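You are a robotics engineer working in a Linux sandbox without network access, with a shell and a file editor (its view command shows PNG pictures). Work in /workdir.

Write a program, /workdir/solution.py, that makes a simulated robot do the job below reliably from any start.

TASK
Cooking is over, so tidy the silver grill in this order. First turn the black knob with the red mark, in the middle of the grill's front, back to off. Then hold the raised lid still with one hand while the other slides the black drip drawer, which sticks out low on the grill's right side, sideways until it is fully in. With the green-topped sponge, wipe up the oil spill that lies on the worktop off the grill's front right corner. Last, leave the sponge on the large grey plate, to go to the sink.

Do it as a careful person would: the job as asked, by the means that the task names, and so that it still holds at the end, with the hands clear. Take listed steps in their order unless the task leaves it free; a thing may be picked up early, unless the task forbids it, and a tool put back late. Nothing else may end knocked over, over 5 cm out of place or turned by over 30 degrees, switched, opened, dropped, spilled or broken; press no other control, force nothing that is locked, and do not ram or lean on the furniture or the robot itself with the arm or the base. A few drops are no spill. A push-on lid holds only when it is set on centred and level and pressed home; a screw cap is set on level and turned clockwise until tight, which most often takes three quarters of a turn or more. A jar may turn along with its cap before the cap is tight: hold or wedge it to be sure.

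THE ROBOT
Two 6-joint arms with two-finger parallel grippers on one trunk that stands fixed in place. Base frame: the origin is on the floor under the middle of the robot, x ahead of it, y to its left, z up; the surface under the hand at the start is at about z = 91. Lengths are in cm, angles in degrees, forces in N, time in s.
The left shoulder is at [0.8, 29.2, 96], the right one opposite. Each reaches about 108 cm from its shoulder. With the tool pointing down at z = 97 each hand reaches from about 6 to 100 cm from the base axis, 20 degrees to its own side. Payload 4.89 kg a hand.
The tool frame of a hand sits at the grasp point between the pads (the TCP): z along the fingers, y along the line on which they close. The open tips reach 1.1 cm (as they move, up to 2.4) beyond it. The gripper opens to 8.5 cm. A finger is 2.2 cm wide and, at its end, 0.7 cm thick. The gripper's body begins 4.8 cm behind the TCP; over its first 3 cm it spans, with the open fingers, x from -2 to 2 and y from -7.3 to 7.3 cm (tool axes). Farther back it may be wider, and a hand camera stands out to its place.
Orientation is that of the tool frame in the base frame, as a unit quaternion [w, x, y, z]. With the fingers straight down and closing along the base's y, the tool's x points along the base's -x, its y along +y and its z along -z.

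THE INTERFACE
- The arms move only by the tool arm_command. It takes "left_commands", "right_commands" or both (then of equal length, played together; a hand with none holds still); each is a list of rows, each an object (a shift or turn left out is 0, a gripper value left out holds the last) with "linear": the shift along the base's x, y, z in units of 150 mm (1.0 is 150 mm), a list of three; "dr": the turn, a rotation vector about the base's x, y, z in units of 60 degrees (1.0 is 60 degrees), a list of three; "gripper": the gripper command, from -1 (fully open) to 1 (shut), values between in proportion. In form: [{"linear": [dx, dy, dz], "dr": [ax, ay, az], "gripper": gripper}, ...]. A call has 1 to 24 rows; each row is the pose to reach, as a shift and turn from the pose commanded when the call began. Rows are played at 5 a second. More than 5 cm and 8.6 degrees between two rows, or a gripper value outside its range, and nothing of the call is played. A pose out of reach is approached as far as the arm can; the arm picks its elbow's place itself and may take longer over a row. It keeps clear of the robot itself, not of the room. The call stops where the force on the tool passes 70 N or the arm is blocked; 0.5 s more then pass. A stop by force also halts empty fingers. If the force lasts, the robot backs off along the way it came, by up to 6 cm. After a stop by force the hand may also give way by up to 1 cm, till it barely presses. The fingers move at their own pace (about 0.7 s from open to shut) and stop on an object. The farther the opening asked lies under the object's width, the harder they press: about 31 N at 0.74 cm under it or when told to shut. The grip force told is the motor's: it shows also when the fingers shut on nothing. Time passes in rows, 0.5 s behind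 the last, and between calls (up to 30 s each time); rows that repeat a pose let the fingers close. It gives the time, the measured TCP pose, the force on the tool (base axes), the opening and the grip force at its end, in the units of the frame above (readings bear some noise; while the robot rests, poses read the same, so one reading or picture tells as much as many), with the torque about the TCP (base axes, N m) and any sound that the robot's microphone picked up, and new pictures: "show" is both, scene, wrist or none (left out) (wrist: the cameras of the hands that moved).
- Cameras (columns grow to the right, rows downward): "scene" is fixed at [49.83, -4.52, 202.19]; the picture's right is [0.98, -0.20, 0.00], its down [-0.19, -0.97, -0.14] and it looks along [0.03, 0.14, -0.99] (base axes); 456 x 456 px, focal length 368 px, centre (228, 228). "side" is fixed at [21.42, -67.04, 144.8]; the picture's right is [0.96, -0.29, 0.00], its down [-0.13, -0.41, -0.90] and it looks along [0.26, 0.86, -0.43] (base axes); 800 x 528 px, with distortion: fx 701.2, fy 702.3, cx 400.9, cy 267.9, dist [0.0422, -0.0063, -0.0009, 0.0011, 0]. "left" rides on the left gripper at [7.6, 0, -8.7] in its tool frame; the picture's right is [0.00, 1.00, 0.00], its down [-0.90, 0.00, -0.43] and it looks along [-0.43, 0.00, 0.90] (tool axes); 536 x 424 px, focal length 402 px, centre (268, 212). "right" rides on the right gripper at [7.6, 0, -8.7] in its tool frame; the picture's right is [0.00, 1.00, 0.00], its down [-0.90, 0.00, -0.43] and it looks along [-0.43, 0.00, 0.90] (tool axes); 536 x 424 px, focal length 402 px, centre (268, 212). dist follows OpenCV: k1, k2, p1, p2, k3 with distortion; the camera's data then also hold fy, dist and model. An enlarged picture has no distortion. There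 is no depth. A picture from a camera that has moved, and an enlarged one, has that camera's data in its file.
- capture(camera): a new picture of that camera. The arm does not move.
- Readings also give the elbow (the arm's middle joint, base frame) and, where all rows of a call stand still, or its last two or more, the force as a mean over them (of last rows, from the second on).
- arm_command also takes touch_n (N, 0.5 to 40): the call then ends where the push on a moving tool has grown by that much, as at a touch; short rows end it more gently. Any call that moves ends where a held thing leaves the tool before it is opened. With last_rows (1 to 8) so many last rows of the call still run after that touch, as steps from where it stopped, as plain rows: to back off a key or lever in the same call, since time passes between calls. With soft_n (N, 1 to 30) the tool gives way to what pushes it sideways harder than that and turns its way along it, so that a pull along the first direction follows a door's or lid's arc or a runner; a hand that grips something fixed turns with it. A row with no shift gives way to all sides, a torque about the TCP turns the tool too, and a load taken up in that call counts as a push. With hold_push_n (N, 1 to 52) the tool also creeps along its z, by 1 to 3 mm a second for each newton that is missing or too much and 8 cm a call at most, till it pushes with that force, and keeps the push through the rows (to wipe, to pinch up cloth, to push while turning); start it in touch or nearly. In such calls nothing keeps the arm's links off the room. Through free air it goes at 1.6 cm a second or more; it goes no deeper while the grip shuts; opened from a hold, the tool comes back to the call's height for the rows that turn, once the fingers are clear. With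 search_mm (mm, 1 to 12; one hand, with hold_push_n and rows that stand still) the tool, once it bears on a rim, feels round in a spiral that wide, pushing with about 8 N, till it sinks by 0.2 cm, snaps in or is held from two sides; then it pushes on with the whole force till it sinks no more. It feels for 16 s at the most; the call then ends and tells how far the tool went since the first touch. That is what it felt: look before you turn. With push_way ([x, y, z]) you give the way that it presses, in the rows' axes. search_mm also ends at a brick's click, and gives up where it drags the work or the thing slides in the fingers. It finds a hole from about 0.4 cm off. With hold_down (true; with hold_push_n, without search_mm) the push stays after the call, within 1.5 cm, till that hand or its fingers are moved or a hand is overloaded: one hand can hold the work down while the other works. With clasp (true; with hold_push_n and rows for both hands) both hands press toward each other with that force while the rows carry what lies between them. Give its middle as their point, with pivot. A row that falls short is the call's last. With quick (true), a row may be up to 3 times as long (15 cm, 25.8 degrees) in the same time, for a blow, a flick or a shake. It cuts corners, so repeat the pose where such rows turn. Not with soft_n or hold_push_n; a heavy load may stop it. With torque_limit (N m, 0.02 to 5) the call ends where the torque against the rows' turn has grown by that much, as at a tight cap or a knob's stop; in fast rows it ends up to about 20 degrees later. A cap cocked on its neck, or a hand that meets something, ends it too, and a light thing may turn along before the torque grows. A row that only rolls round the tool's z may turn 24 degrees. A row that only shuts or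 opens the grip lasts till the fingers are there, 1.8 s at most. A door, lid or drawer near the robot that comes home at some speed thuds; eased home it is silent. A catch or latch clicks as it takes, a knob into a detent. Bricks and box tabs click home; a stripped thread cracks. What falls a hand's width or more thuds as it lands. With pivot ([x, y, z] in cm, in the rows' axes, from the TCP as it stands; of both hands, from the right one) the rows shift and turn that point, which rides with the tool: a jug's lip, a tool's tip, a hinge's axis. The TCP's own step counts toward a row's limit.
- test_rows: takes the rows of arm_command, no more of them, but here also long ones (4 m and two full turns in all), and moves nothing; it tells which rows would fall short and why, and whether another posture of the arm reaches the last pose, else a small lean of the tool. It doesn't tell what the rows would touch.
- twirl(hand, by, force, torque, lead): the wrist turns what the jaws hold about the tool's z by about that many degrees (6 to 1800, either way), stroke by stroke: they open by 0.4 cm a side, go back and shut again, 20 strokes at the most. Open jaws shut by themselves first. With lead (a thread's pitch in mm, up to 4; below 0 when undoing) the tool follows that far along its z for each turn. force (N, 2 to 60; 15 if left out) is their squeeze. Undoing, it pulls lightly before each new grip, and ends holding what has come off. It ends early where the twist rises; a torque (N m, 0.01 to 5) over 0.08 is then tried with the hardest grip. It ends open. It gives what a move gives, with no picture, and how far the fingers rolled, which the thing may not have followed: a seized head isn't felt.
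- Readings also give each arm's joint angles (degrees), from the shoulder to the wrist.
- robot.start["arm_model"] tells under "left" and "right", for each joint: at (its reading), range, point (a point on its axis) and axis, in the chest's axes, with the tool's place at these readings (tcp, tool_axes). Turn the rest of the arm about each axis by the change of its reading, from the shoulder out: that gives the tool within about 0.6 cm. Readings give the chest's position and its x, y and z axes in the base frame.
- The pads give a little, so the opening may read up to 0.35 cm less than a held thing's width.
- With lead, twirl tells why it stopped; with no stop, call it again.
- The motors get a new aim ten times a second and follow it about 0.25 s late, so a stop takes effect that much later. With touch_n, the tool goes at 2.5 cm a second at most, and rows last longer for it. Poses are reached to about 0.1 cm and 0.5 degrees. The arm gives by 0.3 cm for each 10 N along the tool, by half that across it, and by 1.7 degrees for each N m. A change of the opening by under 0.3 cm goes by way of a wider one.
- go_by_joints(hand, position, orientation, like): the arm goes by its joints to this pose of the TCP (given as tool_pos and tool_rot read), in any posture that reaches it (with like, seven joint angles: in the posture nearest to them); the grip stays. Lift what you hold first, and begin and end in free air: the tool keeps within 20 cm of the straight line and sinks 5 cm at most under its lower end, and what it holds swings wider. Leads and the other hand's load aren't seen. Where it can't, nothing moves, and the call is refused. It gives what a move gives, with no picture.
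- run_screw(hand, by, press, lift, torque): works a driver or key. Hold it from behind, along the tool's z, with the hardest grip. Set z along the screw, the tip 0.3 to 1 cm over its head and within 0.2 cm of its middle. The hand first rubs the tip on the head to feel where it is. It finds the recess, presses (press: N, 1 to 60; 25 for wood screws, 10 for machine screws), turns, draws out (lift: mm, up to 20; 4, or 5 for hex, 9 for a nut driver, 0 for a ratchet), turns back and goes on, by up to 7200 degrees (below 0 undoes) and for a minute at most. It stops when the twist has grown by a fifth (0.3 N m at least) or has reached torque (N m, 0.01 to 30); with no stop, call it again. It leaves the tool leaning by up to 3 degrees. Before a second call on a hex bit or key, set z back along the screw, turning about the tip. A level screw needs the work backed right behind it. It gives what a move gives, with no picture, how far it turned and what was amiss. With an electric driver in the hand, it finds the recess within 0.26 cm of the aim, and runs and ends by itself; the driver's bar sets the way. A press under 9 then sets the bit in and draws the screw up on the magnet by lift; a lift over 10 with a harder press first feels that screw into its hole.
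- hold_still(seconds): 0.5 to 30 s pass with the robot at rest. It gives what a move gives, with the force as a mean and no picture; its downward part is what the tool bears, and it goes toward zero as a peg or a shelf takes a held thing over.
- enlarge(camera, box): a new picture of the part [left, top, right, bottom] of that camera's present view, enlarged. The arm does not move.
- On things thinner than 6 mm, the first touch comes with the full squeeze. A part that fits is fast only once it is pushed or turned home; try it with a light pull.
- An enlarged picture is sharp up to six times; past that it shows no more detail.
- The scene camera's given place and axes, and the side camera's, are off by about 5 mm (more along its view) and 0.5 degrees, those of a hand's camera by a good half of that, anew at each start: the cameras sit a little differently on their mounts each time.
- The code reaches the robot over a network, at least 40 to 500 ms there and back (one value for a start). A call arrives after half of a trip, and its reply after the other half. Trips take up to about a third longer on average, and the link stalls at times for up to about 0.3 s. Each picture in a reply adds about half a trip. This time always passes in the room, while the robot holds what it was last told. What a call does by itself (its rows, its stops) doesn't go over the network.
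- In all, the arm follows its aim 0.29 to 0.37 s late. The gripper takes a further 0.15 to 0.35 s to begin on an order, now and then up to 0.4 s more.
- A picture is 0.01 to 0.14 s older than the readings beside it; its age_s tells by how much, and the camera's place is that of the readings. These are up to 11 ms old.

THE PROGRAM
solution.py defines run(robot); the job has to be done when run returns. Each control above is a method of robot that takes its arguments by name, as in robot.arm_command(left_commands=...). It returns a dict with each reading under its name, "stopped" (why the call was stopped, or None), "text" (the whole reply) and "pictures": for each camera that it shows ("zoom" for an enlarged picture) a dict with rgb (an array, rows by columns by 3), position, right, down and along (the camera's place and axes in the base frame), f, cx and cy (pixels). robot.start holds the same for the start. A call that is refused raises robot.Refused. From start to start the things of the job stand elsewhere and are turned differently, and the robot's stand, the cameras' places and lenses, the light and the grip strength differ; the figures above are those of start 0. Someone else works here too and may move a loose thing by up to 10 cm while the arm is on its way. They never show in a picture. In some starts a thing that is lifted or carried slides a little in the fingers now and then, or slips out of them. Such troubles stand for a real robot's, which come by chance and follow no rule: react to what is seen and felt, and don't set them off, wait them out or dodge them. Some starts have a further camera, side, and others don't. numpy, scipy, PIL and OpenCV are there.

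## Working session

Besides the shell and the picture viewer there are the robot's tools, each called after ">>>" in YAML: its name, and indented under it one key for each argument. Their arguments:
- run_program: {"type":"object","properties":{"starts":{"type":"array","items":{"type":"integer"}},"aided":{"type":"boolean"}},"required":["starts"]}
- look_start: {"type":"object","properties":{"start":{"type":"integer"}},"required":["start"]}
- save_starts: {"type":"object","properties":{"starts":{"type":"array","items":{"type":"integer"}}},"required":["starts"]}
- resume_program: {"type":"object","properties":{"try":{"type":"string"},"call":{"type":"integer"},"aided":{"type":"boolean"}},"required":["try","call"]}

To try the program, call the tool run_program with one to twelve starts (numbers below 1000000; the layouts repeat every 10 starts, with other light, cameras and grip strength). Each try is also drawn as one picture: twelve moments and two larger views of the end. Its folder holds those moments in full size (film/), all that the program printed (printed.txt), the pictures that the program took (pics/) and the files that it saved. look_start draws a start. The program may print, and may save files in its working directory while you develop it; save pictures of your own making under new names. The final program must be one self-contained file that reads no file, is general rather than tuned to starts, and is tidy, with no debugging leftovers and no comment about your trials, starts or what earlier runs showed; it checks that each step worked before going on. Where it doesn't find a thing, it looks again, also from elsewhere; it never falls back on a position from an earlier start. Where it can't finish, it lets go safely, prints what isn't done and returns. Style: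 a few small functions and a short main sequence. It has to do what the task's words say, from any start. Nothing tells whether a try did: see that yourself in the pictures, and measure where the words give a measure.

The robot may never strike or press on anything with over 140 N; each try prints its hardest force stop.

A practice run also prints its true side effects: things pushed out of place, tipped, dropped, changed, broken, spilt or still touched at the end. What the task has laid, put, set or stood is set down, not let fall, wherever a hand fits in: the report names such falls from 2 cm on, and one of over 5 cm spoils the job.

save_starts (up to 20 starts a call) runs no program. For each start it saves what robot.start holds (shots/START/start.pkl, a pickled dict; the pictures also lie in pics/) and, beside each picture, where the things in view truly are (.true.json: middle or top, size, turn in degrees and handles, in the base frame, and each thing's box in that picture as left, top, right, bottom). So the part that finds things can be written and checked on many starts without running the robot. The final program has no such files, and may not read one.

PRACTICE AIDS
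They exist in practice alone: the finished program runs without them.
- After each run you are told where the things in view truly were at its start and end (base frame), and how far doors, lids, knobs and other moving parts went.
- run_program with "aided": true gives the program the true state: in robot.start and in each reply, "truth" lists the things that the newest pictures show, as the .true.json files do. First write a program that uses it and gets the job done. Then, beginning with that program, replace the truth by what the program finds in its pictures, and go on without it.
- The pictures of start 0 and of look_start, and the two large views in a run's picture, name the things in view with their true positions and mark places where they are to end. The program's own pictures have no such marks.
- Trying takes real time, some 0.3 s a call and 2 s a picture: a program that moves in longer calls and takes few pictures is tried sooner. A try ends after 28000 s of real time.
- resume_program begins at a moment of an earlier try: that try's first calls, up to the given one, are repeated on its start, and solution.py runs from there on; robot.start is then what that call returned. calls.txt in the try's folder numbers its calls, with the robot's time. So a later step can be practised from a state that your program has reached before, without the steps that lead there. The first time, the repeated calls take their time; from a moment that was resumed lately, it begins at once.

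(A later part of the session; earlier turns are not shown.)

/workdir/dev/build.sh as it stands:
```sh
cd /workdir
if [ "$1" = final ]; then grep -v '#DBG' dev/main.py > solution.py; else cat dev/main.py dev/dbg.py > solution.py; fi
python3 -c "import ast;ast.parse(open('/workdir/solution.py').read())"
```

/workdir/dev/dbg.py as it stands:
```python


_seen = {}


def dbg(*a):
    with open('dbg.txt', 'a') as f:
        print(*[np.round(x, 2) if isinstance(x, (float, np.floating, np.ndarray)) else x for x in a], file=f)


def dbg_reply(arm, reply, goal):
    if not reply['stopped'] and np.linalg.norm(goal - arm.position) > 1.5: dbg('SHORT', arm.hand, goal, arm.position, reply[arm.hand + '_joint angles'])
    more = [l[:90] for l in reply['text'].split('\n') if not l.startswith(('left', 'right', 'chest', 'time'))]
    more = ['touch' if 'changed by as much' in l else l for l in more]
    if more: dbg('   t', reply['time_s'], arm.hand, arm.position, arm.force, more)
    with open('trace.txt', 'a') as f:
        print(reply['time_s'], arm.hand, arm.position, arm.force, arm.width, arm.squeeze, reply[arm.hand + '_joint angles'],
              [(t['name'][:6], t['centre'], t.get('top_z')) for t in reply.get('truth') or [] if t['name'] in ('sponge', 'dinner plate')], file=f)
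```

>>> run_program:
  starts: [0,1,2,3,4,5,6,8]
  aided: true

```text
start 0: the program ran to its end; ended at 244 s after 115 calls; force stops 0; side effects: none; picture: runs/017_start0/film.png
truly, at the start (base frame, cm): function dial middle [57.2, 15.1, 95.7], turned to 80.5 degrees (shut 0.0, open 80.0); grill lid middle [90.1, 15.0, 120.4], turned to 90.0 degrees (shut 0.0, open 90.0); drip drawer middle [72.0, -5.2, 92.9], slid to 9.0 (shut 0.0, open 9.5); sponge middle [43.0, 6.4, 92.6]; dinner plate middle [37.0, 31.0, 92.2], turned -90.0 degrees; heat dial middle [57.2, 8.0, 95.6], turned to 216.0 degrees (shut 0.0, open 216.0)
truly, at the end (base frame, cm): function dial middle [57.2, 15.1, 95.7], turned to 80.5 degrees (shut 0.0, open 80.0); grill lid middle [90.1, 15.0, 120.4], turned to 90.0 degrees (shut 0.0, open 90.0); drip drawer middle [72.0, 3.8, 92.9], slid to 0.0 (shut 0.0, open 9.5); sponge middle [37.1, 31.5, 93.2]; dinner plate middle [37.0, 31.0, 92.2], turned -90.0 degrees
truly, parts that move: function dial turns from 0 (shut) to 80 (open) degrees: 80.5 at the start, 80.5 to 80.5 on the way, 80.5 at the end; grill lid turns from 0 (shut) to 90 (open) degrees: 90 at the start, 90 to 90 on the way, 90 at the end; drip drawer slides from 0 (shut) to 95 (open) mm: 90 at the start, -0 to 90 on the way, 0 at the end; heat dial turns from 0 (shut) to 216 (open) degrees: 216 at the start, 216 to 216 on the way, 216 at the end; upper grill plate turns from 0 (shut) to 21 (open) degrees: 3.7 at the start, 1.7 to 3.7 on the way, 1.7 at the end; kettle lid turns from 0 (shut) to 82 (open) degrees: -0 at the start, -0 to -0 on the way, -0 at the end; left wall cupboard door turns from 0 (shut) to 108 (open) degrees: 0 at the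 start, 0 to 0 on the way, 0 at the end; kettle switch turns from 0 (shut) to 14 (open) degrees: 0 at the start, 0 to 0 on the way, 0 at the end
0 ('rim', (12, 0))
FAULT dropped at [ 40.3  19.6 104. ]
Trouble: the sponge slipped out of the fingers
The grill is tidy.

start 1: the program ran to its end; ended at 230 s after 114 calls; force stops 0; side effects: none; picture: runs/017_start1/film.png
truly, at the start (base frame, cm): function dial middle [57.2, 15.1, 95.7], turned to 80.5 degrees (shut 0.0, open 80.0); grill lid middle [90.1, 15.0, 120.4], turned to 90.0 degrees (shut 0.0, open 90.0); drip drawer middle [72.0, -5.2, 92.9], slid to 9.0 (shut 0.0, open 9.5); sponge middle [34.2, 1.5, 92.6]; dinner plate middle [37.0, 31.0, 92.2], turned -90.0 degrees
truly, at the end (base frame, cm): function dial middle [57.2, 15.1, 95.7], turned to 80.5 degrees (shut 0.0, open 80.0); grill lid middle [90.1, 15.0, 120.4], turned to 90.0 degrees (shut 0.0, open 90.0); drip drawer middle [72.0, 3.8, 92.9], slid to 0.0 (shut 0.0, open 9.5); sponge middle [37.2, 30.7, 93.2]; dinner plate middle [37.0, 31.0, 92.2], turned -90.0 degrees
truly, parts that move: function dial turns from 0 (shut) to 80 (open) degrees: 80.5 at the start, 80.5 to 80.5 on the way, 80.5 at the end; grill lid turns from 0 (shut) to 90 (open) degrees: 90 at the start, 90 to 90 on the way, 90 at the end; drip drawer slides from 0 (shut) to 95 (open) mm: 90 at the start, -0 to 90 on the way, 0 at the end; heat dial turns from 0 (shut) to 216 (open) degrees: 216 at the start, 216 to 216 on the way, 216 at the end; upper grill plate turns from 0 (shut) to 21 (open) degrees: 3.7 at the start, 1.9 to 3.7 on the way, 1.9 at the end; kettle lid turns from 0 (shut) to 82 (open) degrees: -0 at the start,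 -0 to -0 on the way, -0 at the end; left wall cupboard door turns from 0 (shut) to 108 (open) degrees: 0 at the start, 0 to 0 on the way, 0 at the end; top right drawer unit drawer slides from 0 (shut) to 475 (open) mm: 0 at the start, 0 to 0 on the way, 0 at the end
1 ('rim', (14.5, 45))
FAULT dropped at [ 40.9  17.  104.1]
Trouble: the sponge slipped out of the fingers
The grill is tidy.

start 2: the program ran to its end; ended at 253 s after 114 calls; force stops 0; side effects: none; picture: runs/017_start2/film.png
truly, at the start (base frame, cm): function dial middle [57.2, 15.1, 95.7], turned to 80.5 degrees (shut 0.0, open 80.0); grill lid middle [90.1, 15.0, 120.4], turned to 90.0 degrees (shut 0.0, open 90.0); drip drawer middle [72.0, -5.2, 92.9], slid to 9.0 (shut 0.0, open 9.5); sponge middle [34.4, 2.2, 92.6]; dinner plate middle [37.0, 31.0, 92.2], turned -90.0 degrees
truly, at the end (base frame, cm): function dial middle [57.2, 15.1, 95.7], turned to 80.5 degrees (shut 0.0, open 80.0); grill lid middle [90.1, 15.0, 120.4], turned to 90.0 degrees (shut 0.0, open 90.0); drip drawer middle [72.0, 3.8, 92.9], slid to 0.0 (shut 0.0, open 9.5); sponge middle [37.0, 31.3, 93.2]; dinner plate middle [37.0, 31.0, 92.2], turned -90.0 degrees
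truly, parts that move: function dial turns from 0 (shut) to 80 (open) degrees: 80.5 at the start, 80.5 to 80.5 on the way, 80.5 at the end; grill lid turns from 0 (shut) to 90 (open) degrees: 90 at the start, 90 to 90 on the way, 90 at the end; drip drawer slides from 0 (shut) to 95 (open) mm: 90 at the start, -0 to 90 on the way, 0 at the end; heat dial turns from 0 (shut) to 216 (open) degrees: 216 at the start, 216 to 216 on the way, 216 at the end; upper grill plate turns from 0 (shut) to 21 (open) degrees: 3.7 at the start, 1.8 to 3.7 on the way, 1.8 at the end; wall cupboard light button slides from 0 (shut) to 2 (open) mm: -0 at the start, -0 to -0 on the way, -0 at the end; kettle lid turns from 0 (shut) to 82 (open) degrees: -0 at the start, -0 to -0 on the way, -0 at the end; left wall cupboard door turns from 0 (shut) to 108 (open) degrees: 0 at the start, 0 to 0 on the way, 0 at the end
2 ('rim', (9, 80))
FAULT dropped at [ 39.4  22.3 103.9]
Trouble: the sponge slipped out of the fingers
The grill is tidy.

start 3: the program ran to its end; ended at 221 s after 114 calls; force stops 0; side effects: none; picture: runs/017_start3/film.png
truly, at the start (base frame, cm): function dial middle [62.2, 20.1, 95.7], turned to 80.5 degrees (shut 0.0, open 80.0); grill lid middle [95.1, 20.0, 120.4], turned to 90.0 degrees (shut 0.0, open 90.0); drip drawer middle [77.0, -0.2, 92.9], slid to 9.0 (shut 0.0, open 9.5); sponge middle [45.0, 5.7, 92.6]; dinner plate middle [38.9, 49.6, 92.2], turned -91.0 degrees
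truly, at the end (base frame, cm): function dial middle [62.2, 20.1, 95.7], turned to 80.5 degrees (shut 0.0, open 80.0); grill lid middle [95.1, 20.0, 120.4], turned to 90.0 degrees (shut 0.0, open 90.0); drip drawer middle [77.0, 8.8, 92.9], slid to 0.0 (shut 0.0, open 9.5); sponge middle [38.7, 49.0, 93.2]; dinner plate middle [38.9, 49.6, 92.2], turned -91.0 degrees
truly, parts that move: function dial turns from 0 (shut) to 80 (open) degrees: 80.5 at the start, 80.5 to 80.5 on the way, 80.5 at the end; grill lid turns from 0 (shut) to 90 (open) degrees: 90 at the start, 90 to 90 on the way, 90 at the end; drip drawer slides from 0 (shut) to 95 (open) mm: 90 at the start, -0 to 90 on the way, 0 at the end; heat dial turns from 0 (shut) to 216 (open) degrees: 216 at the start, 216 to 216 on the way, 216 at the end; upper grill plate turns from 0 (shut) to 21 (open) degrees: 3.7 at the start, 1.9 to 3.7 on the way, 1.9 at the end; left wall cupboard door turns from 0 (shut) to 108 (open) degrees: 0 at the start, 0 to 0 on the way, 0 at the end; kettle lid turns from 0 (shut) to 82 (open) degrees: -0 at the start, -0 to -0 on the way, -0 at the end; kettle switch turns from 0 (shut) to 14 (open) degrees: 0 at the start, 0 to 0 on the way, 0 at the end
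3 ('rim', (13.8, -80))
FAULT dropped at [ 42.2  36.3 104.2]
Trouble: the sponge slipped out of the fingers
The grill is tidy.

start 4: the program ran to its end; ended at 251 s after 116 calls; force stops 0; side effects: none; picture: runs/017_start4/film.png
truly, at the start (base frame, cm): function dial middle [57.2, 15.1, 95.7], turned to 80.5 degrees (shut 0.0, open 80.0); grill lid middle [90.1, 15.0, 120.4], turned to 90.0 degrees (shut 0.0, open 90.0); drip drawer middle [72.0, -5.2, 92.9], slid to 9.0 (shut 0.0, open 9.5); sponge middle [39.4, 2.4, 92.6]; dinner plate middle [33.5, 29.7, 92.2], turned -92.0 degrees
truly, at the end (base frame, cm): function dial middle [57.2, 15.1, 95.7], turned to 80.5 degrees (shut 0.0, open 80.0); grill lid middle [90.1, 15.0, 120.4], turned to 90.0 degrees (shut 0.0, open 90.0); drip drawer middle [72.0, 3.8, 92.9], slid to 0.0 (shut 0.0, open 9.5); sponge middle [33.7, 29.2, 93.2]; dinner plate middle [33.5, 29.7, 92.2], turned -92.0 degrees
truly, parts that move: function dial turns from 0 (shut) to 80 (open) degrees: 80.5 at the start, 80.5 to 80.5 on the way, 80.5 at the end; grill lid turns from 0 (shut) to 90 (open) degrees: 90 at the start, 89.9 to 90 on the way, 90 at the end; drip drawer slides from 0 (shut) to 95 (open) mm: 90 at the start, -0 to 90 on the way, 0 at the end; heat dial turns from 0 (shut) to 216 (open) degrees: 216 at the start, 216 to 216 on the way, 216 at the end; upper grill plate turns from 0 (shut) to 21 (open) degrees: 3.7 at the start, 1.7 to 3.7 on the way, 1.7 at the end; kettle lid turns from 0 (shut) to 82 (open) degrees: -0 at the start, -0 to -0 on the way, -0 at the end; left wall cupboard door turns from 0 (shut) to 108 (open) degrees: 0 at the start, 0 to 0 on the way, 0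 at the end; kettle switch turns from 0 (shut) to 14 (open) degrees: 0 at the start, 0 to 0 on the way, 0 at the end
4 ('at', (-21.5, 0, 180))
FAULT dropped at [ 48.8  15.  104.1]
Trouble: the sponge slipped out of the fingers
The grill is tidy.

start 5: the program ran to its end; ended at 232 s after 116 calls; force stops 0; side effects: none; picture: runs/017_start5/film.png
truly, at the start (base frame, cm): function dial middle [72.2, 30.1, 95.7], turned to 80.5 degrees (shut 0.0, open 80.0); grill lid middle [105.1, 30.0, 120.4], turned to 90.0 degrees (shut 0.0, open 90.0); drip drawer middle [87.0, 9.8, 92.9], slid to 9.0 (shut 0.0, open 9.5); sponge middle [53.5, 18.9, 92.6]; dinner plate middle [47.3, 48.1, 92.2], turned -171.0 degrees
truly, at the end (base frame, cm): function dial middle [72.2, 30.1, 95.7], turned to 80.5 degrees (shut 0.0, open 80.0); grill lid middle [105.1, 30.0, 120.4], turned to 90.0 degrees (shut 0.0, open 90.0); drip drawer middle [87.0, 18.8, 92.9], slid to 0.0 (shut 0.0, open 9.5); sponge middle [47.6, 48.8, 93.2]; dinner plate middle [47.3, 48.1, 92.2], turned -171.0 degrees
truly, parts that move: function dial turns from 0 (shut) to 80 (open) degrees: 80.5 at the start, 80.5 to 80.5 on the way, 80.5 at the end; grill lid turns from 0 (shut) to 90 (open) degrees: 90 at the start, 89.9 to 90 on the way, 90 at the end; drip drawer slides from 0 (shut) to 95 (open) mm: 90 at the start, -0 to 90 on the way, 0 at the end; heat dial turns from 0 (shut) to 216 (open) degrees: 216 at the start, 216 to 216 on the way, 216 at the end; upper grill plate turns from 0 (shut) to 21 (open) degrees: 3.7 at the start, 1.8 to 3.7 on the way, 1.8 at the end; kettle lid turns from 0 (shut) to 82 (open) degrees: -0 at the start, -0 to -0 on the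 way, -0 at the end; left wall cupboard door turns from 0 (shut) to 108 (open) degrees: 0 at the start, 0 to 0 on the way, 0 at the end; kettle switch turns from 0 (shut) to 14 (open) degrees: 0 at the start, 0 to 0 on the way, 0 at the end
5 ('rim', (15.3, 80))
FAULT dropped at [ 53.2  33.9 104.2]
Trouble: the sponge slipped out of the fingers
The grill is tidy.

start 6: the program ran to its end; ended at 231 s after 115 calls; force stops 0; side effects: none; picture: runs/017_start6/film.png
truly, at the start (base frame, cm): function dial middle [57.2, 15.2, 95.7], turned to 80.5 degrees (shut 0.0, open 80.0); grill lid middle [90.1, 15.0, 120.4], turned to 90.0 degrees (shut 0.0, open 90.0); drip drawer middle [72.0, -5.2, 92.9], slid to 9.0 (shut 0.0, open 9.5); sponge middle [36.7, 1.8, 92.6]; dinner plate middle [32.2, 33.6, 92.2], turned -98.0 degrees
truly, at the end (base frame, cm): function dial middle [57.2, 15.2, 95.7], turned to 80.5 degrees (shut 0.0, open 80.0); grill lid middle [90.1, 15.0, 120.4], turned to 90.0 degrees (shut 0.0, open 90.0); drip drawer middle [72.0, 3.8, 92.9], slid to 0.0 (shut 0.0, open 9.5); sponge middle [31.5, 34.1, 93.2]; dinner plate middle [32.2, 33.6, 92.2], turned -98.0 degrees
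truly, parts that move: function dial turns from 0 (shut) to 80 (open) degrees: 80.5 at the start, 80.5 to 80.5 on the way, 80.5 at the end; grill lid turns from 0 (shut) to 90 (open) degrees: 90 at the start, 90 to 90 on the way, 90 at the end; drip drawer slides from 0 (shut) to 95 (open) mm: 90 at the start, -0 to 90 on the way, 0 at the end; heat dial turns from 0 (shut) to 216 (open) degrees: 216 at the start, 216 to 216 on the way, 216 at the end; upper grill plate turns from 0 (shut) to 21 (open) degrees: 3.7 at the start, 1.9 to 3.7 on the way, 1.9 at the end; kettle lid turns from 0 (shut) to 82 (open) degrees: -0 at the start, -0 to -0 on the way, -0 at the end; left wall cupboard door turns from 0 (shut) to 108 (open) degrees: 0 at the start, 0 to 0 on the way, 0 at the end; kettle switch turns from 0 (shut) to 14 (open) degrees: 0 at the start, 0 to 0 on the way, 0 at the end
6 ('at', (-20, -5, 90))
FAULT dropped at [ 50.4  10.1 104. ]
Trouble: the sponge slipped out of the fingers
The grill is tidy.

start 8: the program ran to its end; ended at 252 s after 114 calls; force stops 0; side effects: none; picture: runs/017_start8/film.png
truly, at the start (base frame, cm): function dial middle [62.2, 25.2, 95.7], turned to 80.5 degrees (shut 0.0, open 80.0); grill lid middle [95.1, 25.0, 120.4], turned to 90.0 degrees (shut 0.0, open 90.0); drip drawer middle [77.0, 4.8, 92.9], slid to 9.0 (shut 0.0, open 9.5); sponge middle [51.6, 18.0, 92.6]; dinner plate middle [37.2, 53.5, 92.2], turned -90.0 degrees
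truly, at the end (base frame, cm): function dial middle [62.2, 25.2, 95.7], turned to 80.5 degrees (shut 0.0, open 80.0); grill lid middle [95.1, 25.0, 120.4], turned to 90.0 degrees (shut 0.0, open 90.0); drip drawer middle [77.0, 13.8, 92.9], slid to 0.0 (shut 0.0, open 9.5); sponge middle [37.3, 52.5, 93.2]; dinner plate middle [37.2, 53.5, 92.2], turned -90.0 degrees
truly, parts that move: function dial turns from 0 (shut) to 80 (open) degrees: 80.5 at the start, 80.5 to 80.5 on the way, 80.5 at the end; grill lid turns from 0 (shut) to 90 (open) degrees: 90 at the start, 90 to 90 on the way, 90 at the end; drip drawer slides from 0 (shut) to 95 (open) mm: 90 at the start, -0 to 90 on the way, 0 at the end; heat dial turns from 0 (shut) to 216 (open) degrees: 216 at the start, 216 to 216 on the way, 216 at the end; upper grill plate turns from 0 (shut) to 21 (open) degrees: 3.7 at the start, 1.7 to 3.7 on the way, 1.7 at the end; kettle lid turns from 0 (shut) to 82 (open) degrees: -0 at the start, -0 to -0 on the way, -0 at the end; left wall cupboard door turns from 0 (shut) to 108 (open) degrees: 0 at the start, 0 to 0 on the way, 0 at the end; top right drawer unit drawer slides from 0 (shut) to 475 (open) mm: 0 at the start, 0 to 0 on the way, 0 at the end
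8 ('rim', (13, 0))
FAULT dropped at [ 41.4  41.1 104.2]
Trouble: the sponge slipped out of the fingers
The grill is tidy.
```

```bash
cd /workdir; grep -h "SHORT" runs/017_*/dbg.txt | head; sh dev/build.sh
```

```text
(no output)
```

>>> run_program:
  starts: [1230,4571,782,9913,3304,615,20456,877,51238,369,7745,148]

```text
start 1230: the program ran to its end; ended at 312 s after 146 calls; force stops 0; side effects: none; picture: runs/018_start1230/film.png
truly, at the start (base frame, cm): function dial middle [57.2, 15.1, 95.7], turned to 80.5 degrees (shut 0.0, open 80.0); grill lid middle [90.1, 15.0, 120.4], turned to 90.0 degrees (shut 0.0, open 90.0); drip drawer middle [72.0, -5.2, 92.9], slid to 9.0 (shut 0.0, open 9.5); sponge middle [43.0, 6.4, 92.6]; dinner plate middle [37.0, 31.0, 92.2], turned -90.0 degrees
truly, at the end (base frame, cm): function dial middle [57.2, 15.1, 95.7], turned to -0.0 degrees (shut 0.0, open 80.0); grill lid middle [90.1, 15.0, 120.4], turned to 90.0 degrees (shut 0.0, open 90.0); drip drawer middle [72.0, 3.8, 92.9], slid to 0.0 (shut 0.0, open 9.5); sponge middle [37.1, 31.1, 93.2]; dinner plate middle [37.0, 31.0, 92.2], turned -90.0 degrees
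truly, parts that move: function dial turns from 0 (shut) to 80 (open) degrees: 80.5 at the start, -0.2 to 80.5 on the way, -0 at the end; grill lid turns from 0 (shut) to 90 (open) degrees: 90 at the start, 90 to 90 on the way, 90 at the end; drip drawer slides from 0 (shut) to 95 (open) mm: 90 at the start, -0 to 90 on the way, 0 at the end; heat dial turns from 0 (shut) to 216 (open) degrees: 216 at the start, 216 to 216 on the way, 216 at the end; upper grill plate turns from 0 (shut) to 21 (open) degrees: 3.7 at the start, 1.2 to 3.7 on the way, 1.2 at the end; kettle switch turns from 0 (shut) to 14 (open) degrees: 0 at the start, 0 to 0 on the way, 0 at the end; wall cupboard light button slides from 0 (shut) to 2 (open) mm: -0 at the start, -0 to -0 on the way, -0 at the end; left wall cupboard door turns from 0 (shut) to 108 (open) degrees: 0 at the start, 0 to 0 on the way, 0 at the end
The grill is tidy.

start 4571: the program ran to its end; ended at 287 s after 129 calls; force stops 0; side effects: none; picture: runs/018_start4571/film.png
truly, at the start (base frame, cm): function dial middle [57.2, 15.1, 95.7], turned to 80.5 degrees (shut 0.0, open 80.0); grill lid middle [90.1, 15.0, 120.4], turned to 90.0 degrees (shut 0.0, open 90.0); drip drawer middle [72.0, -5.2, 92.9], slid to 9.0 (shut 0.0, open 9.5); sponge middle [34.2, 1.5, 92.6]; dinner plate middle [37.0, 31.0, 92.2], turned -90.0 degrees
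truly, at the end (base frame, cm): function dial middle [57.2, 15.1, 95.7], turned to 0.0 degrees (shut 0.0, open 80.0); grill lid middle [90.1, 15.0, 120.4], turned to 90.0 degrees (shut 0.0, open 90.0); drip drawer middle [72.0, 3.8, 92.9], slid to 0.0 (shut 0.0, open 9.5); sponge middle [36.8, 31.2, 93.2]; dinner plate middle [37.0, 31.0, 92.2], turned -90.0 degrees
truly, parts that move: function dial turns from 0 (shut) to 80 (open) degrees: 80.5 at the start, 0 to 80.5 on the way, 0 at the end; grill lid turns from 0 (shut) to 90 (open) degrees: 90 at the start, 90 to 90 on the way, 90 at the end; drip drawer slides from 0 (shut) to 95 (open) mm: 90 at the start, -0 to 90 on the way, 0 at the end; heat dial turns from 0 (shut) to 216 (open) degrees: 216 at the start, 216 to 216 on the way, 216 at the end; upper grill plate turns from 0 (shut) to 21 (open) degrees: 3.7 at the start, 1.2 to 3.7 on the way, 1.2 at the end; kettle switch turns from 0 (shut) to 14 (open) degrees: 0 at the start, 0 to 0 on the way, 0 at the end; kettle lid turns from 0 (shut) to 82 (open) degrees: -0 at the start, -0 to -0 on the way, -0 at the end; left wall cupboard door turns from 0 (shut) to 108 (open) degrees: 0 at the start, 0 to 0 on the way, 0 at the end
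The grill is tidy.

start 782: the program ran to its end; ended at 273 s after 128 calls; force stops 0; side effects: none; picture: runs/018_start782/film.png
truly, at the start (base frame, cm): function dial middle [57.2, 15.2, 95.7], turned to 80.5 degrees (shut 0.0, open 80.0); grill lid middle [90.1, 15.0, 120.4], turned to 90.0 degrees (shut 0.0, open 90.0); drip drawer middle [72.0, -5.2, 92.9], slid to 9.0 (shut 0.0, open 9.5); sponge middle [34.4, 2.2, 92.6]; dinner plate middle [37.0, 31.0, 92.2], turned -90.0 degrees
truly, at the end (base frame, cm): function dial middle [57.2, 15.2, 95.7], turned to 0.0 degrees (shut 0.0, open 80.0); grill lid middle [90.1, 15.0, 120.4], turned to 90.0 degrees (shut 0.0, open 90.0); drip drawer middle [72.0, 3.8, 92.9], slid to 0.0 (shut 0.0, open 9.5); sponge middle [37.7, 30.8, 93.2]; dinner plate middle [37.0, 31.0, 92.2], turned -90.0 degrees
truly, parts that move: function dial turns from 0 (shut) to 80 (open) degrees: 80.5 at the start, 0 to 80.5 on the way, 0 at the end; grill lid turns from 0 (shut) to 90 (open) degrees: 90 at the start, 90 to 90 on the way, 90 at the end; drip drawer slides from 0 (shut) to 95 (open) mm: 90 at the start, -0 to 90 on the way, 0 at the end; heat dial turns from 0 (shut) to 216 (open) degrees: 216 at the start, 216 to 216 on the way, 216 at the end; upper grill plate turns from 0 (shut) to 21 (open) degrees: 3.7 at the start, 1.3 to 3.7 on the way, 1.3 at the end; kettle lid turns from 0 (shut) to 82 (open) degrees: -0 at the start, -0 to -0 on the way, -0 at the end; left wall cupboard door turns from 0 (shut) to 108 (open) degrees: 0 at the start, 0 to 0 on the way, 0 at the end; top right drawer unit drawer slides from 0 (shut) to 475 (open) mm: 0 at the start, 0 to 0 on the way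, 0 at the end
The grill is tidy.

start 9913: the program ran to its end; ended at 273 s after 129 calls; force stops 0; side effects: none; picture: runs/018_start9913/film.png
truly, at the start (base frame, cm): function dial middle [62.2, 20.2, 95.7], turned to 80.5 degrees (shut 0.0, open 80.0); grill lid middle [95.1, 20.0, 120.4], turned to 90.0 degrees (shut 0.0, open 90.0); drip drawer middle [77.0, -0.2, 92.9], slid to 9.0 (shut 0.0, open 9.5); sponge middle [45.0, 5.7, 92.6]; dinner plate middle [38.9, 49.6, 92.2], turned -91.0 degrees
truly, at the end (base frame, cm): function dial middle [62.2, 20.2, 95.7], turned to 0.0 degrees (shut 0.0, open 80.0); grill lid middle [95.1, 20.0, 120.4], turned to 90.0 degrees (shut 0.0, open 90.0); drip drawer middle [77.0, 8.8, 92.9], slid to 0.0 (shut 0.0, open 9.5); sponge middle [38.5, 49.3, 93.2]; dinner plate middle [38.9, 49.6, 92.2], turned -91.0 degrees
truly, parts that move: function dial turns from 0 (shut) to 80 (open) degrees: 80.5 at the start, 0 to 80.5 on the way, 0 at the end; grill lid turns from 0 (shut) to 90 (open) degrees: 90 at the start, 90 to 90 on the way, 90 at the end; drip drawer slides from 0 (shut) to 95 (open) mm: 90 at the start, -0 to 90 on the way, 0 at the end; heat dial turns from 0 (shut) to 216 (open) degrees: 216 at the start, 216 to 216 on the way, 216 at the end; upper grill plate turns from 0 (shut) to 21 (open) degrees: 3.7 at the start, 1.2 to 3.7 on the way, 1.2 at the end; kettle switch turns from 0 (shut) to 14 (open) degrees: 0 at the start, 0 to 0 on the way, 0 at the end; kettle lid turns from 0 (shut) to 82 (open) degrees: -0 at the start, -0 to -0 on the way, -0 at the end; left wall cupboard door turns from 0 (shut) to 108 (open) degrees: 0 at the start, 0 to 0 on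 the way, 0 at the end
The grill is tidy.

start 3304: the program ran to its end; ended at 268 s after 126 calls; force stops 0; side effects: sponge was laid on the spill, not wiped over it; picture: runs/018_start3304/film.png
truly, at the start (base frame, cm): function dial middle [57.2, 15.1, 95.7], turned to 80.5 degrees (shut 0.0, open 80.0); grill lid middle [90.1, 15.0, 120.4], turned to 90.0 degrees (shut 0.0, open 90.0); drip drawer middle [72.0, -5.2, 92.9], slid to 9.0 (shut 0.0, open 9.5); sponge middle [39.4, 2.4, 92.6]; dinner plate middle [33.5, 29.7, 92.2], turned -92.0 degrees
truly, at the end (base frame, cm): function dial middle [57.2, 15.1, 95.7], turned to 0.0 degrees (shut 0.0, open 80.0); grill lid middle [90.1, 15.0, 120.4], turned to 90.0 degrees (shut 0.0, open 90.0); drip drawer middle [72.0, 3.8, 92.9], slid to 0.0 (shut 0.0, open 9.5); sponge middle [39.4, 2.4, 92.6]; dinner plate middle [33.5, 29.7, 92.2], turned -92.0 degrees; heat dial middle [57.2, 8.0, 95.6], turned to 216.0 degrees (shut 0.0, open 216.0); panini grill middle [71.0, 15.0, 97.4], turned -90.0 degrees
truly, parts that move: function dial turns from 0 (shut) to 80 (open) degrees: 80.5 at the start, 0 to 80.5 on the way, 0 at the end; grill lid turns from 0 (shut) to 90 (open) degrees: 90 at the start, 90 to 90 on the way, 90 at the end; drip drawer slides from 0 (shut) to 95 (open) mm: 90 at the start, -0 to 90 on the way, 0 at the end; heat dial turns from 0 (shut) to 216 (open) degrees: 216 at the start, 216 to 216 on the way, 216 at the end; upper grill plate turns from 0 (shut) to 21 (open) degrees: 3.7 at the start, 1.1 to 3.7 on the way, 1.1 at the end; kettle lid turns from 0 (shut) to 82 (open) degrees: -0 at the start, -0 to -0 on the way, -0 at the end; left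 wall cupboard door turns from 0 (shut) to 108 (open) degrees: 0 at the start, 0 to 0 on the way, 0 at the end
Trouble: the sponge is no longer where it was seen
Trouble: the sponge is no longer where it was seen
Trouble: the sponge is no longer where it was seen
Trouble: the sponge is no longer where it was seen
Trouble: the sponge is no longer where it was seen
Not done: wipe up the oil; leave the sponge on the plate

start 615: the program ran to its end; ended at 306 s after 129 calls; force stops 0; side effects: none; picture: runs/018_start615/film.png
truly, at the start (base frame, cm): function dial middle [72.2, 30.1, 95.7], turned to 80.5 degrees (shut 0.0, open 80.0); grill lid middle [105.1, 30.0, 120.4], turned to 90.0 degrees (shut 0.0, open 90.0); drip drawer middle [87.0, 9.8, 92.9], slid to 9.0 (shut 0.0, open 9.5); sponge middle [53.5, 18.9, 92.6]; dinner plate middle [47.3, 48.1, 92.2], turned -171.0 degrees
truly, at the end (base frame, cm): function dial middle [72.2, 30.1, 95.7], turned to 0.1 degrees (shut 0.0, open 80.0); grill lid middle [105.1, 30.0, 120.4], turned to 90.0 degrees (shut 0.0, open 90.0); drip drawer middle [87.0, 18.8, 92.9], slid to 0.0 (shut 0.0, open 9.5); sponge middle [48.0, 48.2, 93.2]; dinner plate middle [47.3, 48.1, 92.2], turned -171.0 degrees
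truly, parts that move: function dial turns from 0 (shut) to 80 (open) degrees: 80.5 at the start, 0.1 to 80.5 on the way, 0.1 at the end; grill lid turns from 0 (shut) to 90 (open) degrees: 90 at the start, 90 to 90 on the way, 90 at the end; drip drawer slides from 0 (shut) to 95 (open) mm: 90 at the start, -0 to 90 on the way, 0 at the end; heat dial turns from 0 (shut) to 216 (open) degrees: 216 at the start, 216 to 216 on the way, 216 at the end; upper grill plate turns from 0 (shut) to 21 (open) degrees: 3.7 at the start, 1.1 to 3.7 on the way, 1.1 at the end; kettle switch turns from 0 (shut) to 14 (open) degrees: 0 at the start, 0 to 0 on the way, 0 at the end; wall cupboard light button slides from 0 (shut) to 2 (open) mm: -0 at the start, -0 to -0 on the way, -0 at the end; kettle lid turns from 0 (shut) to 82 (open) degrees: -0 at the start, -0 to -0 on the way, -0 at the end
The grill is tidy.

start 20456: the program ran to its end; ended at 270 s after 129 calls; force stops 0; side effects: none; picture: runs/018_start20456/film.png
truly, at the start (base frame, cm): function dial middle [57.2, 15.1, 95.7], turned to 80.5 degrees (shut 0.0, open 80.0); grill lid middle [90.1, 15.0, 120.4], turned to 90.0 degrees (shut 0.0, open 90.0); drip drawer middle [72.0, -5.2, 92.9], slid to 9.0 (shut 0.0, open 9.5); sponge middle [36.7, 1.8, 92.6]; dinner plate middle [32.2, 33.6, 92.2], turned -98.0 degrees
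truly, at the end (base frame, cm): function dial middle [57.2, 15.1, 95.7], turned to 0.0 degrees (shut 0.0, open 80.0); grill lid middle [90.1, 15.0, 120.4], turned to 90.0 degrees (shut 0.0, open 90.0); drip drawer middle [72.0, 3.8, 92.9], slid to 0.0 (shut 0.0, open 9.5); sponge middle [31.5, 33.9, 93.2]; dinner plate middle [32.2, 33.6, 92.2], turned -98.0 degrees
truly, parts that move: function dial turns from 0 (shut) to 80 (open) degrees: 80.5 at the start, 0 to 80.5 on the way, 0 at the end; grill lid turns from 0 (shut) to 90 (open) degrees: 90 at the start, 90 to 90 on the way, 90 at the end; drip drawer slides from 0 (shut) to 95 (open) mm: 90 at the start, -0 to 90 on the way, 0 at the end; heat dial turns from 0 (shut) to 216 (open) degrees: 216 at the start, 216 to 216 on the way, 216 at the end; upper grill plate turns from 0 (shut) to 21 (open) degrees: 3.7 at the start, 1.3 to 3.7 on the way, 1.3 at the end; kettle lid turns from 0 (shut) to 82 (open) degrees: -0 at the start, -0 to -0 on the way, -0 at the end; left wall cupboard door turns from 0 (shut) to 108 (open) degrees: 0 at the start, 0 to 0 on the way, 0 at the end; top right drawer unit drawer slides from 0 (shut) to 475 (open) mm: 0 at the start, 0 to 0 on the way, 0 at the end
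The grill is tidy.

start 877: the program ran to its end; ended at 288 s after 129 calls; force stops 0; side effects: none; picture: runs/018_start877/film.png
truly, at the start (base frame, cm): function dial middle [67.2, 25.1, 95.7], turned to 80.5 degrees (shut 0.0, open 80.0); grill lid middle [100.1, 25.0, 120.4], turned to 90.0 degrees (shut 0.0, open 90.0); drip drawer middle [82.0, 4.8, 92.9], slid to 9.0 (shut 0.0, open 9.5); sponge middle [47.1, 12.6, 92.6]; dinner plate middle [47.0, 41.0, 92.2], turned -90.0 degrees
truly, at the end (base frame, cm): function dial middle [67.2, 25.1, 95.7], turned to 0.0 degrees (shut 0.0, open 80.0); grill lid middle [100.1, 25.0, 120.4], turned to 90.0 degrees (shut 0.0, open 90.0); drip drawer middle [82.0, 13.8, 92.9], slid to 0.0 (shut 0.0, open 9.5); sponge middle [47.1, 42.0, 93.2]; dinner plate middle [47.0, 41.0, 92.2], turned -90.0 degrees
truly, parts that move: function dial turns from 0 (shut) to 80 (open) degrees: 80.5 at the start, 0 to 80.5 on the way, 0 at the end; grill lid turns from 0 (shut) to 90 (open) degrees: 90 at the start, 90 to 90 on the way, 90 at the end; drip drawer slides from 0 (shut) to 95 (open) mm: 90 at the start, -0 to 90 on the way, 0 at the end; heat dial turns from 0 (shut) to 216 (open) degrees: 216 at the start, 216 to 216 on the way, 216 at the end; upper grill plate turns from 0 (shut) to 21 (open) degrees: 3.7 at the start, 1.2 to 3.7 on the way, 1.2 at the end; kettle switch turns from 0 (shut) to 14 (open) degrees: 0 at the start, 0 to 0 on the way, 0 at the end; kettle lid turns from 0 (shut) to 82 (open) degrees: -0 at the start, -0 to -0 on the way, -0 at the end; left wall cupboard door turns from 0 (shut) to 108 (open) degrees: 0 at the start, 0 to 0 on the way, 0 at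 the end
The grill is tidy.

start 51238: the program ran to its end; ended at 356 s after 146 calls; force stops 0; side effects: none; picture: runs/018_start51238/film.png
truly, at the start (base frame, cm): function dial middle [62.2, 25.1, 95.7], turned to 80.5 degrees (shut 0.0, open 80.0); grill lid middle [95.1, 25.0, 120.4], turned to 90.0 degrees (shut 0.0, open 90.0); drip drawer middle [77.0, 4.8, 92.9], slid to 9.0 (shut 0.0, open 9.5); sponge middle [51.6, 18.0, 92.6]; dinner plate middle [37.2, 53.5, 92.2], turned -90.0 degrees
truly, at the end (base frame, cm): function dial middle [62.2, 25.1, 95.7], turned to 0.0 degrees (shut 0.0, open 80.0); grill lid middle [95.1, 25.0, 120.4], turned to 90.0 degrees (shut 0.0, open 90.0); drip drawer middle [77.0, 13.8, 92.9], slid to 0.0 (shut 0.0, open 9.5); sponge middle [37.6, 53.2, 93.2]; dinner plate middle [37.2, 53.5, 92.2], turned -90.0 degrees
truly, parts that move: function dial turns from 0 (shut) to 80 (open) degrees: 80.5 at the start, 0 to 80.5 on the way, 0 at the end; grill lid turns from 0 (shut) to 90 (open) degrees: 90 at the start, 90 to 90 on the way, 90 at the end; drip drawer slides from 0 (shut) to 95 (open) mm: 90 at the start, -0 to 90 on the way, 0 at the end; heat dial turns from 0 (shut) to 216 (open) degrees: 216 at the start, 216 to 216 on the way, 216 at the end; upper grill plate turns from 0 (shut) to 21 (open) degrees: 3.7 at the start, 0.9 to 3.7 on the way, 0.9 at the end; kettle switch turns from 0 (shut) to 14 (open) degrees: 0 at the start, 0 to 0 on the way, 0 at the end; kettle lid turns from 0 (shut) to 82 (open) degrees: -0 at the start, -0 to -0 on the way, -0 at the end; left wall cupboard door turns from 0 (shut) to 108 (open) degrees: 0 at the start, 0 to 0 on the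 way, 0 at the end
The grill is tidy.

start 369: the program ran to its end; ended at 360 s after 145 calls; force stops 0; side effects: none; picture: runs/018_start369/film.png
truly, at the start (base frame, cm): function dial middle [57.2, 15.1, 95.7], turned to 80.5 degrees (shut 0.0, open 80.0); grill lid middle [90.1, 15.0, 120.4], turned to 90.0 degrees (shut 0.0, open 90.0); drip drawer middle [72.0, -5.2, 92.9], slid to 9.0 (shut 0.0, open 9.5); sponge middle [45.2, 8.3, 92.6]; dinner plate middle [37.0, 31.0, 92.2], turned -90.0 degrees
truly, at the end (base frame, cm): function dial middle [57.2, 15.1, 95.7], turned to 0.0 degrees (shut 0.0, open 80.0); grill lid middle [90.1, 15.0, 120.4], turned to 90.0 degrees (shut 0.0, open 90.0); drip drawer middle [72.0, 3.8, 92.9], slid to 0.0 (shut 0.0, open 9.5); sponge middle [36.6, 31.0, 93.2]; dinner plate middle [37.0, 31.0, 92.2], turned -90.0 degrees
truly, parts that move: function dial turns from 0 (shut) to 80 (open) degrees: 80.5 at the start, 0 to 80.5 on the way, 0 at the end; grill lid turns from 0 (shut) to 90 (open) degrees: 90 at the start, 90 to 90 on the way, 90 at the end; drip drawer slides from 0 (shut) to 95 (open) mm: 90 at the start, -0 to 90 on the way, 0 at the end; heat dial turns from 0 (shut) to 216 (open) degrees: 216 at the start, 216 to 216 on the way, 216 at the end; upper grill plate turns from 0 (shut) to 21 (open) degrees: 3.7 at the start, 1 to 3.7 on the way, 1 at the end; top right drawer unit drawer slides from 0 (shut) to 475 (open) mm: 0 at the start, 0 to 0 on the way, 0 at the end; middle cabinet drawer slides from 0 (shut) to 475 (open) mm: 0 at the start, 0 to 0 on the way, 0 at the end; kettle switch turns from 0 (shut) to 14 (open) degrees: 0 at the start, 0 to 0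 on the way, 0 at the end
The grill is tidy.

start 7745: the program ran to its end; ended at 295 s after 133 calls; force stops 0; side effects: none; picture: runs/018_start7745/film.png
truly, at the start (base frame, cm): function dial middle [72.2, 30.1, 95.7], turned to 80.5 degrees (shut 0.0, open 80.0); grill lid middle [105.1, 30.0, 120.4], turned to 90.0 degrees (shut 0.0, open 90.0); drip drawer middle [87.0, 9.8, 92.9], slid to 9.0 (shut 0.0, open 9.5); sponge middle [53.5, 18.9, 92.6]; dinner plate middle [47.3, 48.1, 92.2], turned -171.0 degrees
truly, at the end (base frame, cm): function dial middle [72.2, 30.1, 95.7], turned to -0.0 degrees (shut 0.0, open 80.0); grill lid middle [105.1, 30.0, 120.4], turned to 90.0 degrees (shut 0.0, open 90.0); drip drawer middle [87.0, 18.8, 92.9], slid to 0.0 (shut 0.0, open 9.5); sponge middle [47.2, 47.3, 93.2]; dinner plate middle [47.3, 48.1, 92.2], turned -171.0 degrees
truly, parts that move: function dial turns from 0 (shut) to 80 (open) degrees: 80.5 at the start, -0.1 to 80.5 on the way, -0 at the end; grill lid turns from 0 (shut) to 90 (open) degrees: 90 at the start, 89.9 to 90 on the way, 90 at the end; drip drawer slides from 0 (shut) to 95 (open) mm: 90 at the start, -0 to 90 on the way, 0 at the end; heat dial turns from 0 (shut) to 216 (open) degrees: 216 at the start, 216 to 216 on the way, 216 at the end; upper grill plate turns from 0 (shut) to 21 (open) degrees: 3.7 at the start, 0.8 to 3.7 on the way, 0.8 at the end; kettle switch turns from 0 (shut) to 14 (open) degrees: 0 at the start, 0 to 0 on the way, 0 at the end; kettle lid turns from 0 (shut) to 82 (open) degrees: -0 at the start, -0 to -0 on the way, -0 at the end; left wall cupboard door turns from 0 (shut) to 108 (open) degrees: 0 at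 the start, 0 to 0 on the way, 0 at the end
The grill is tidy.

start 148: the program ran to its end; ended at 321 s after 146 calls; force stops 0; side effects: none; picture: runs/018_start148/film.png
truly, at the start (base frame, cm): function dial middle [62.2, 25.1, 95.7], turned to 80.5 degrees (shut 0.0, open 80.0); grill lid middle [95.1, 25.0, 120.4], turned to 90.0 degrees (shut 0.0, open 90.0); drip drawer middle [77.0, 4.8, 92.9], slid to 9.0 (shut 0.0, open 9.5); sponge middle [51.6, 18.0, 92.6]; dinner plate middle [37.2, 53.5, 92.2], turned -90.0 degrees
truly, at the end (base frame, cm): function dial middle [62.2, 25.1, 95.7], turned to 0.0 degrees (shut 0.0, open 80.0); grill lid middle [95.1, 25.0, 120.4], turned to 90.0 degrees (shut 0.0, open 90.0); drip drawer middle [77.0, 13.8, 92.9], slid to 0.0 (shut 0.0, open 9.5); sponge middle [37.0, 53.8, 93.2]; dinner plate middle [37.2, 53.5, 92.2], turned -90.0 degrees
truly, parts that move: function dial turns from 0 (shut) to 80 (open) degrees: 80.5 at the start, 0 to 80.5 on the way, 0 at the end; grill lid turns from 0 (shut) to 90 (open) degrees: 90 at the start, 90 to 90 on the way, 90 at the end; drip drawer slides from 0 (shut) to 95 (open) mm: 90 at the start, -0 to 90 on the way, 0 at the end; heat dial turns from 0 (shut) to 216 (open) degrees: 216 at the start, 216 to 216 on the way, 216 at the end; upper grill plate turns from 0 (shut) to 21 (open) degrees: 3.7 at the start, 1 to 3.7 on the way, 1 at the end; top right drawer unit drawer slides from 0 (shut) to 475 (open) mm: 0 at the start, 0 to 0 on the way, 0 at the end; kettle switch turns from 0 (shut) to 14 (open) degrees: 0 at the start, 0 to 0 on the way, 0 at the end; kettle lid turns from 0 (shut) to 82 (open) degrees: -0 at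 the start, -0 to -0 on the way, -0 at the end
The grill is tidy.
```

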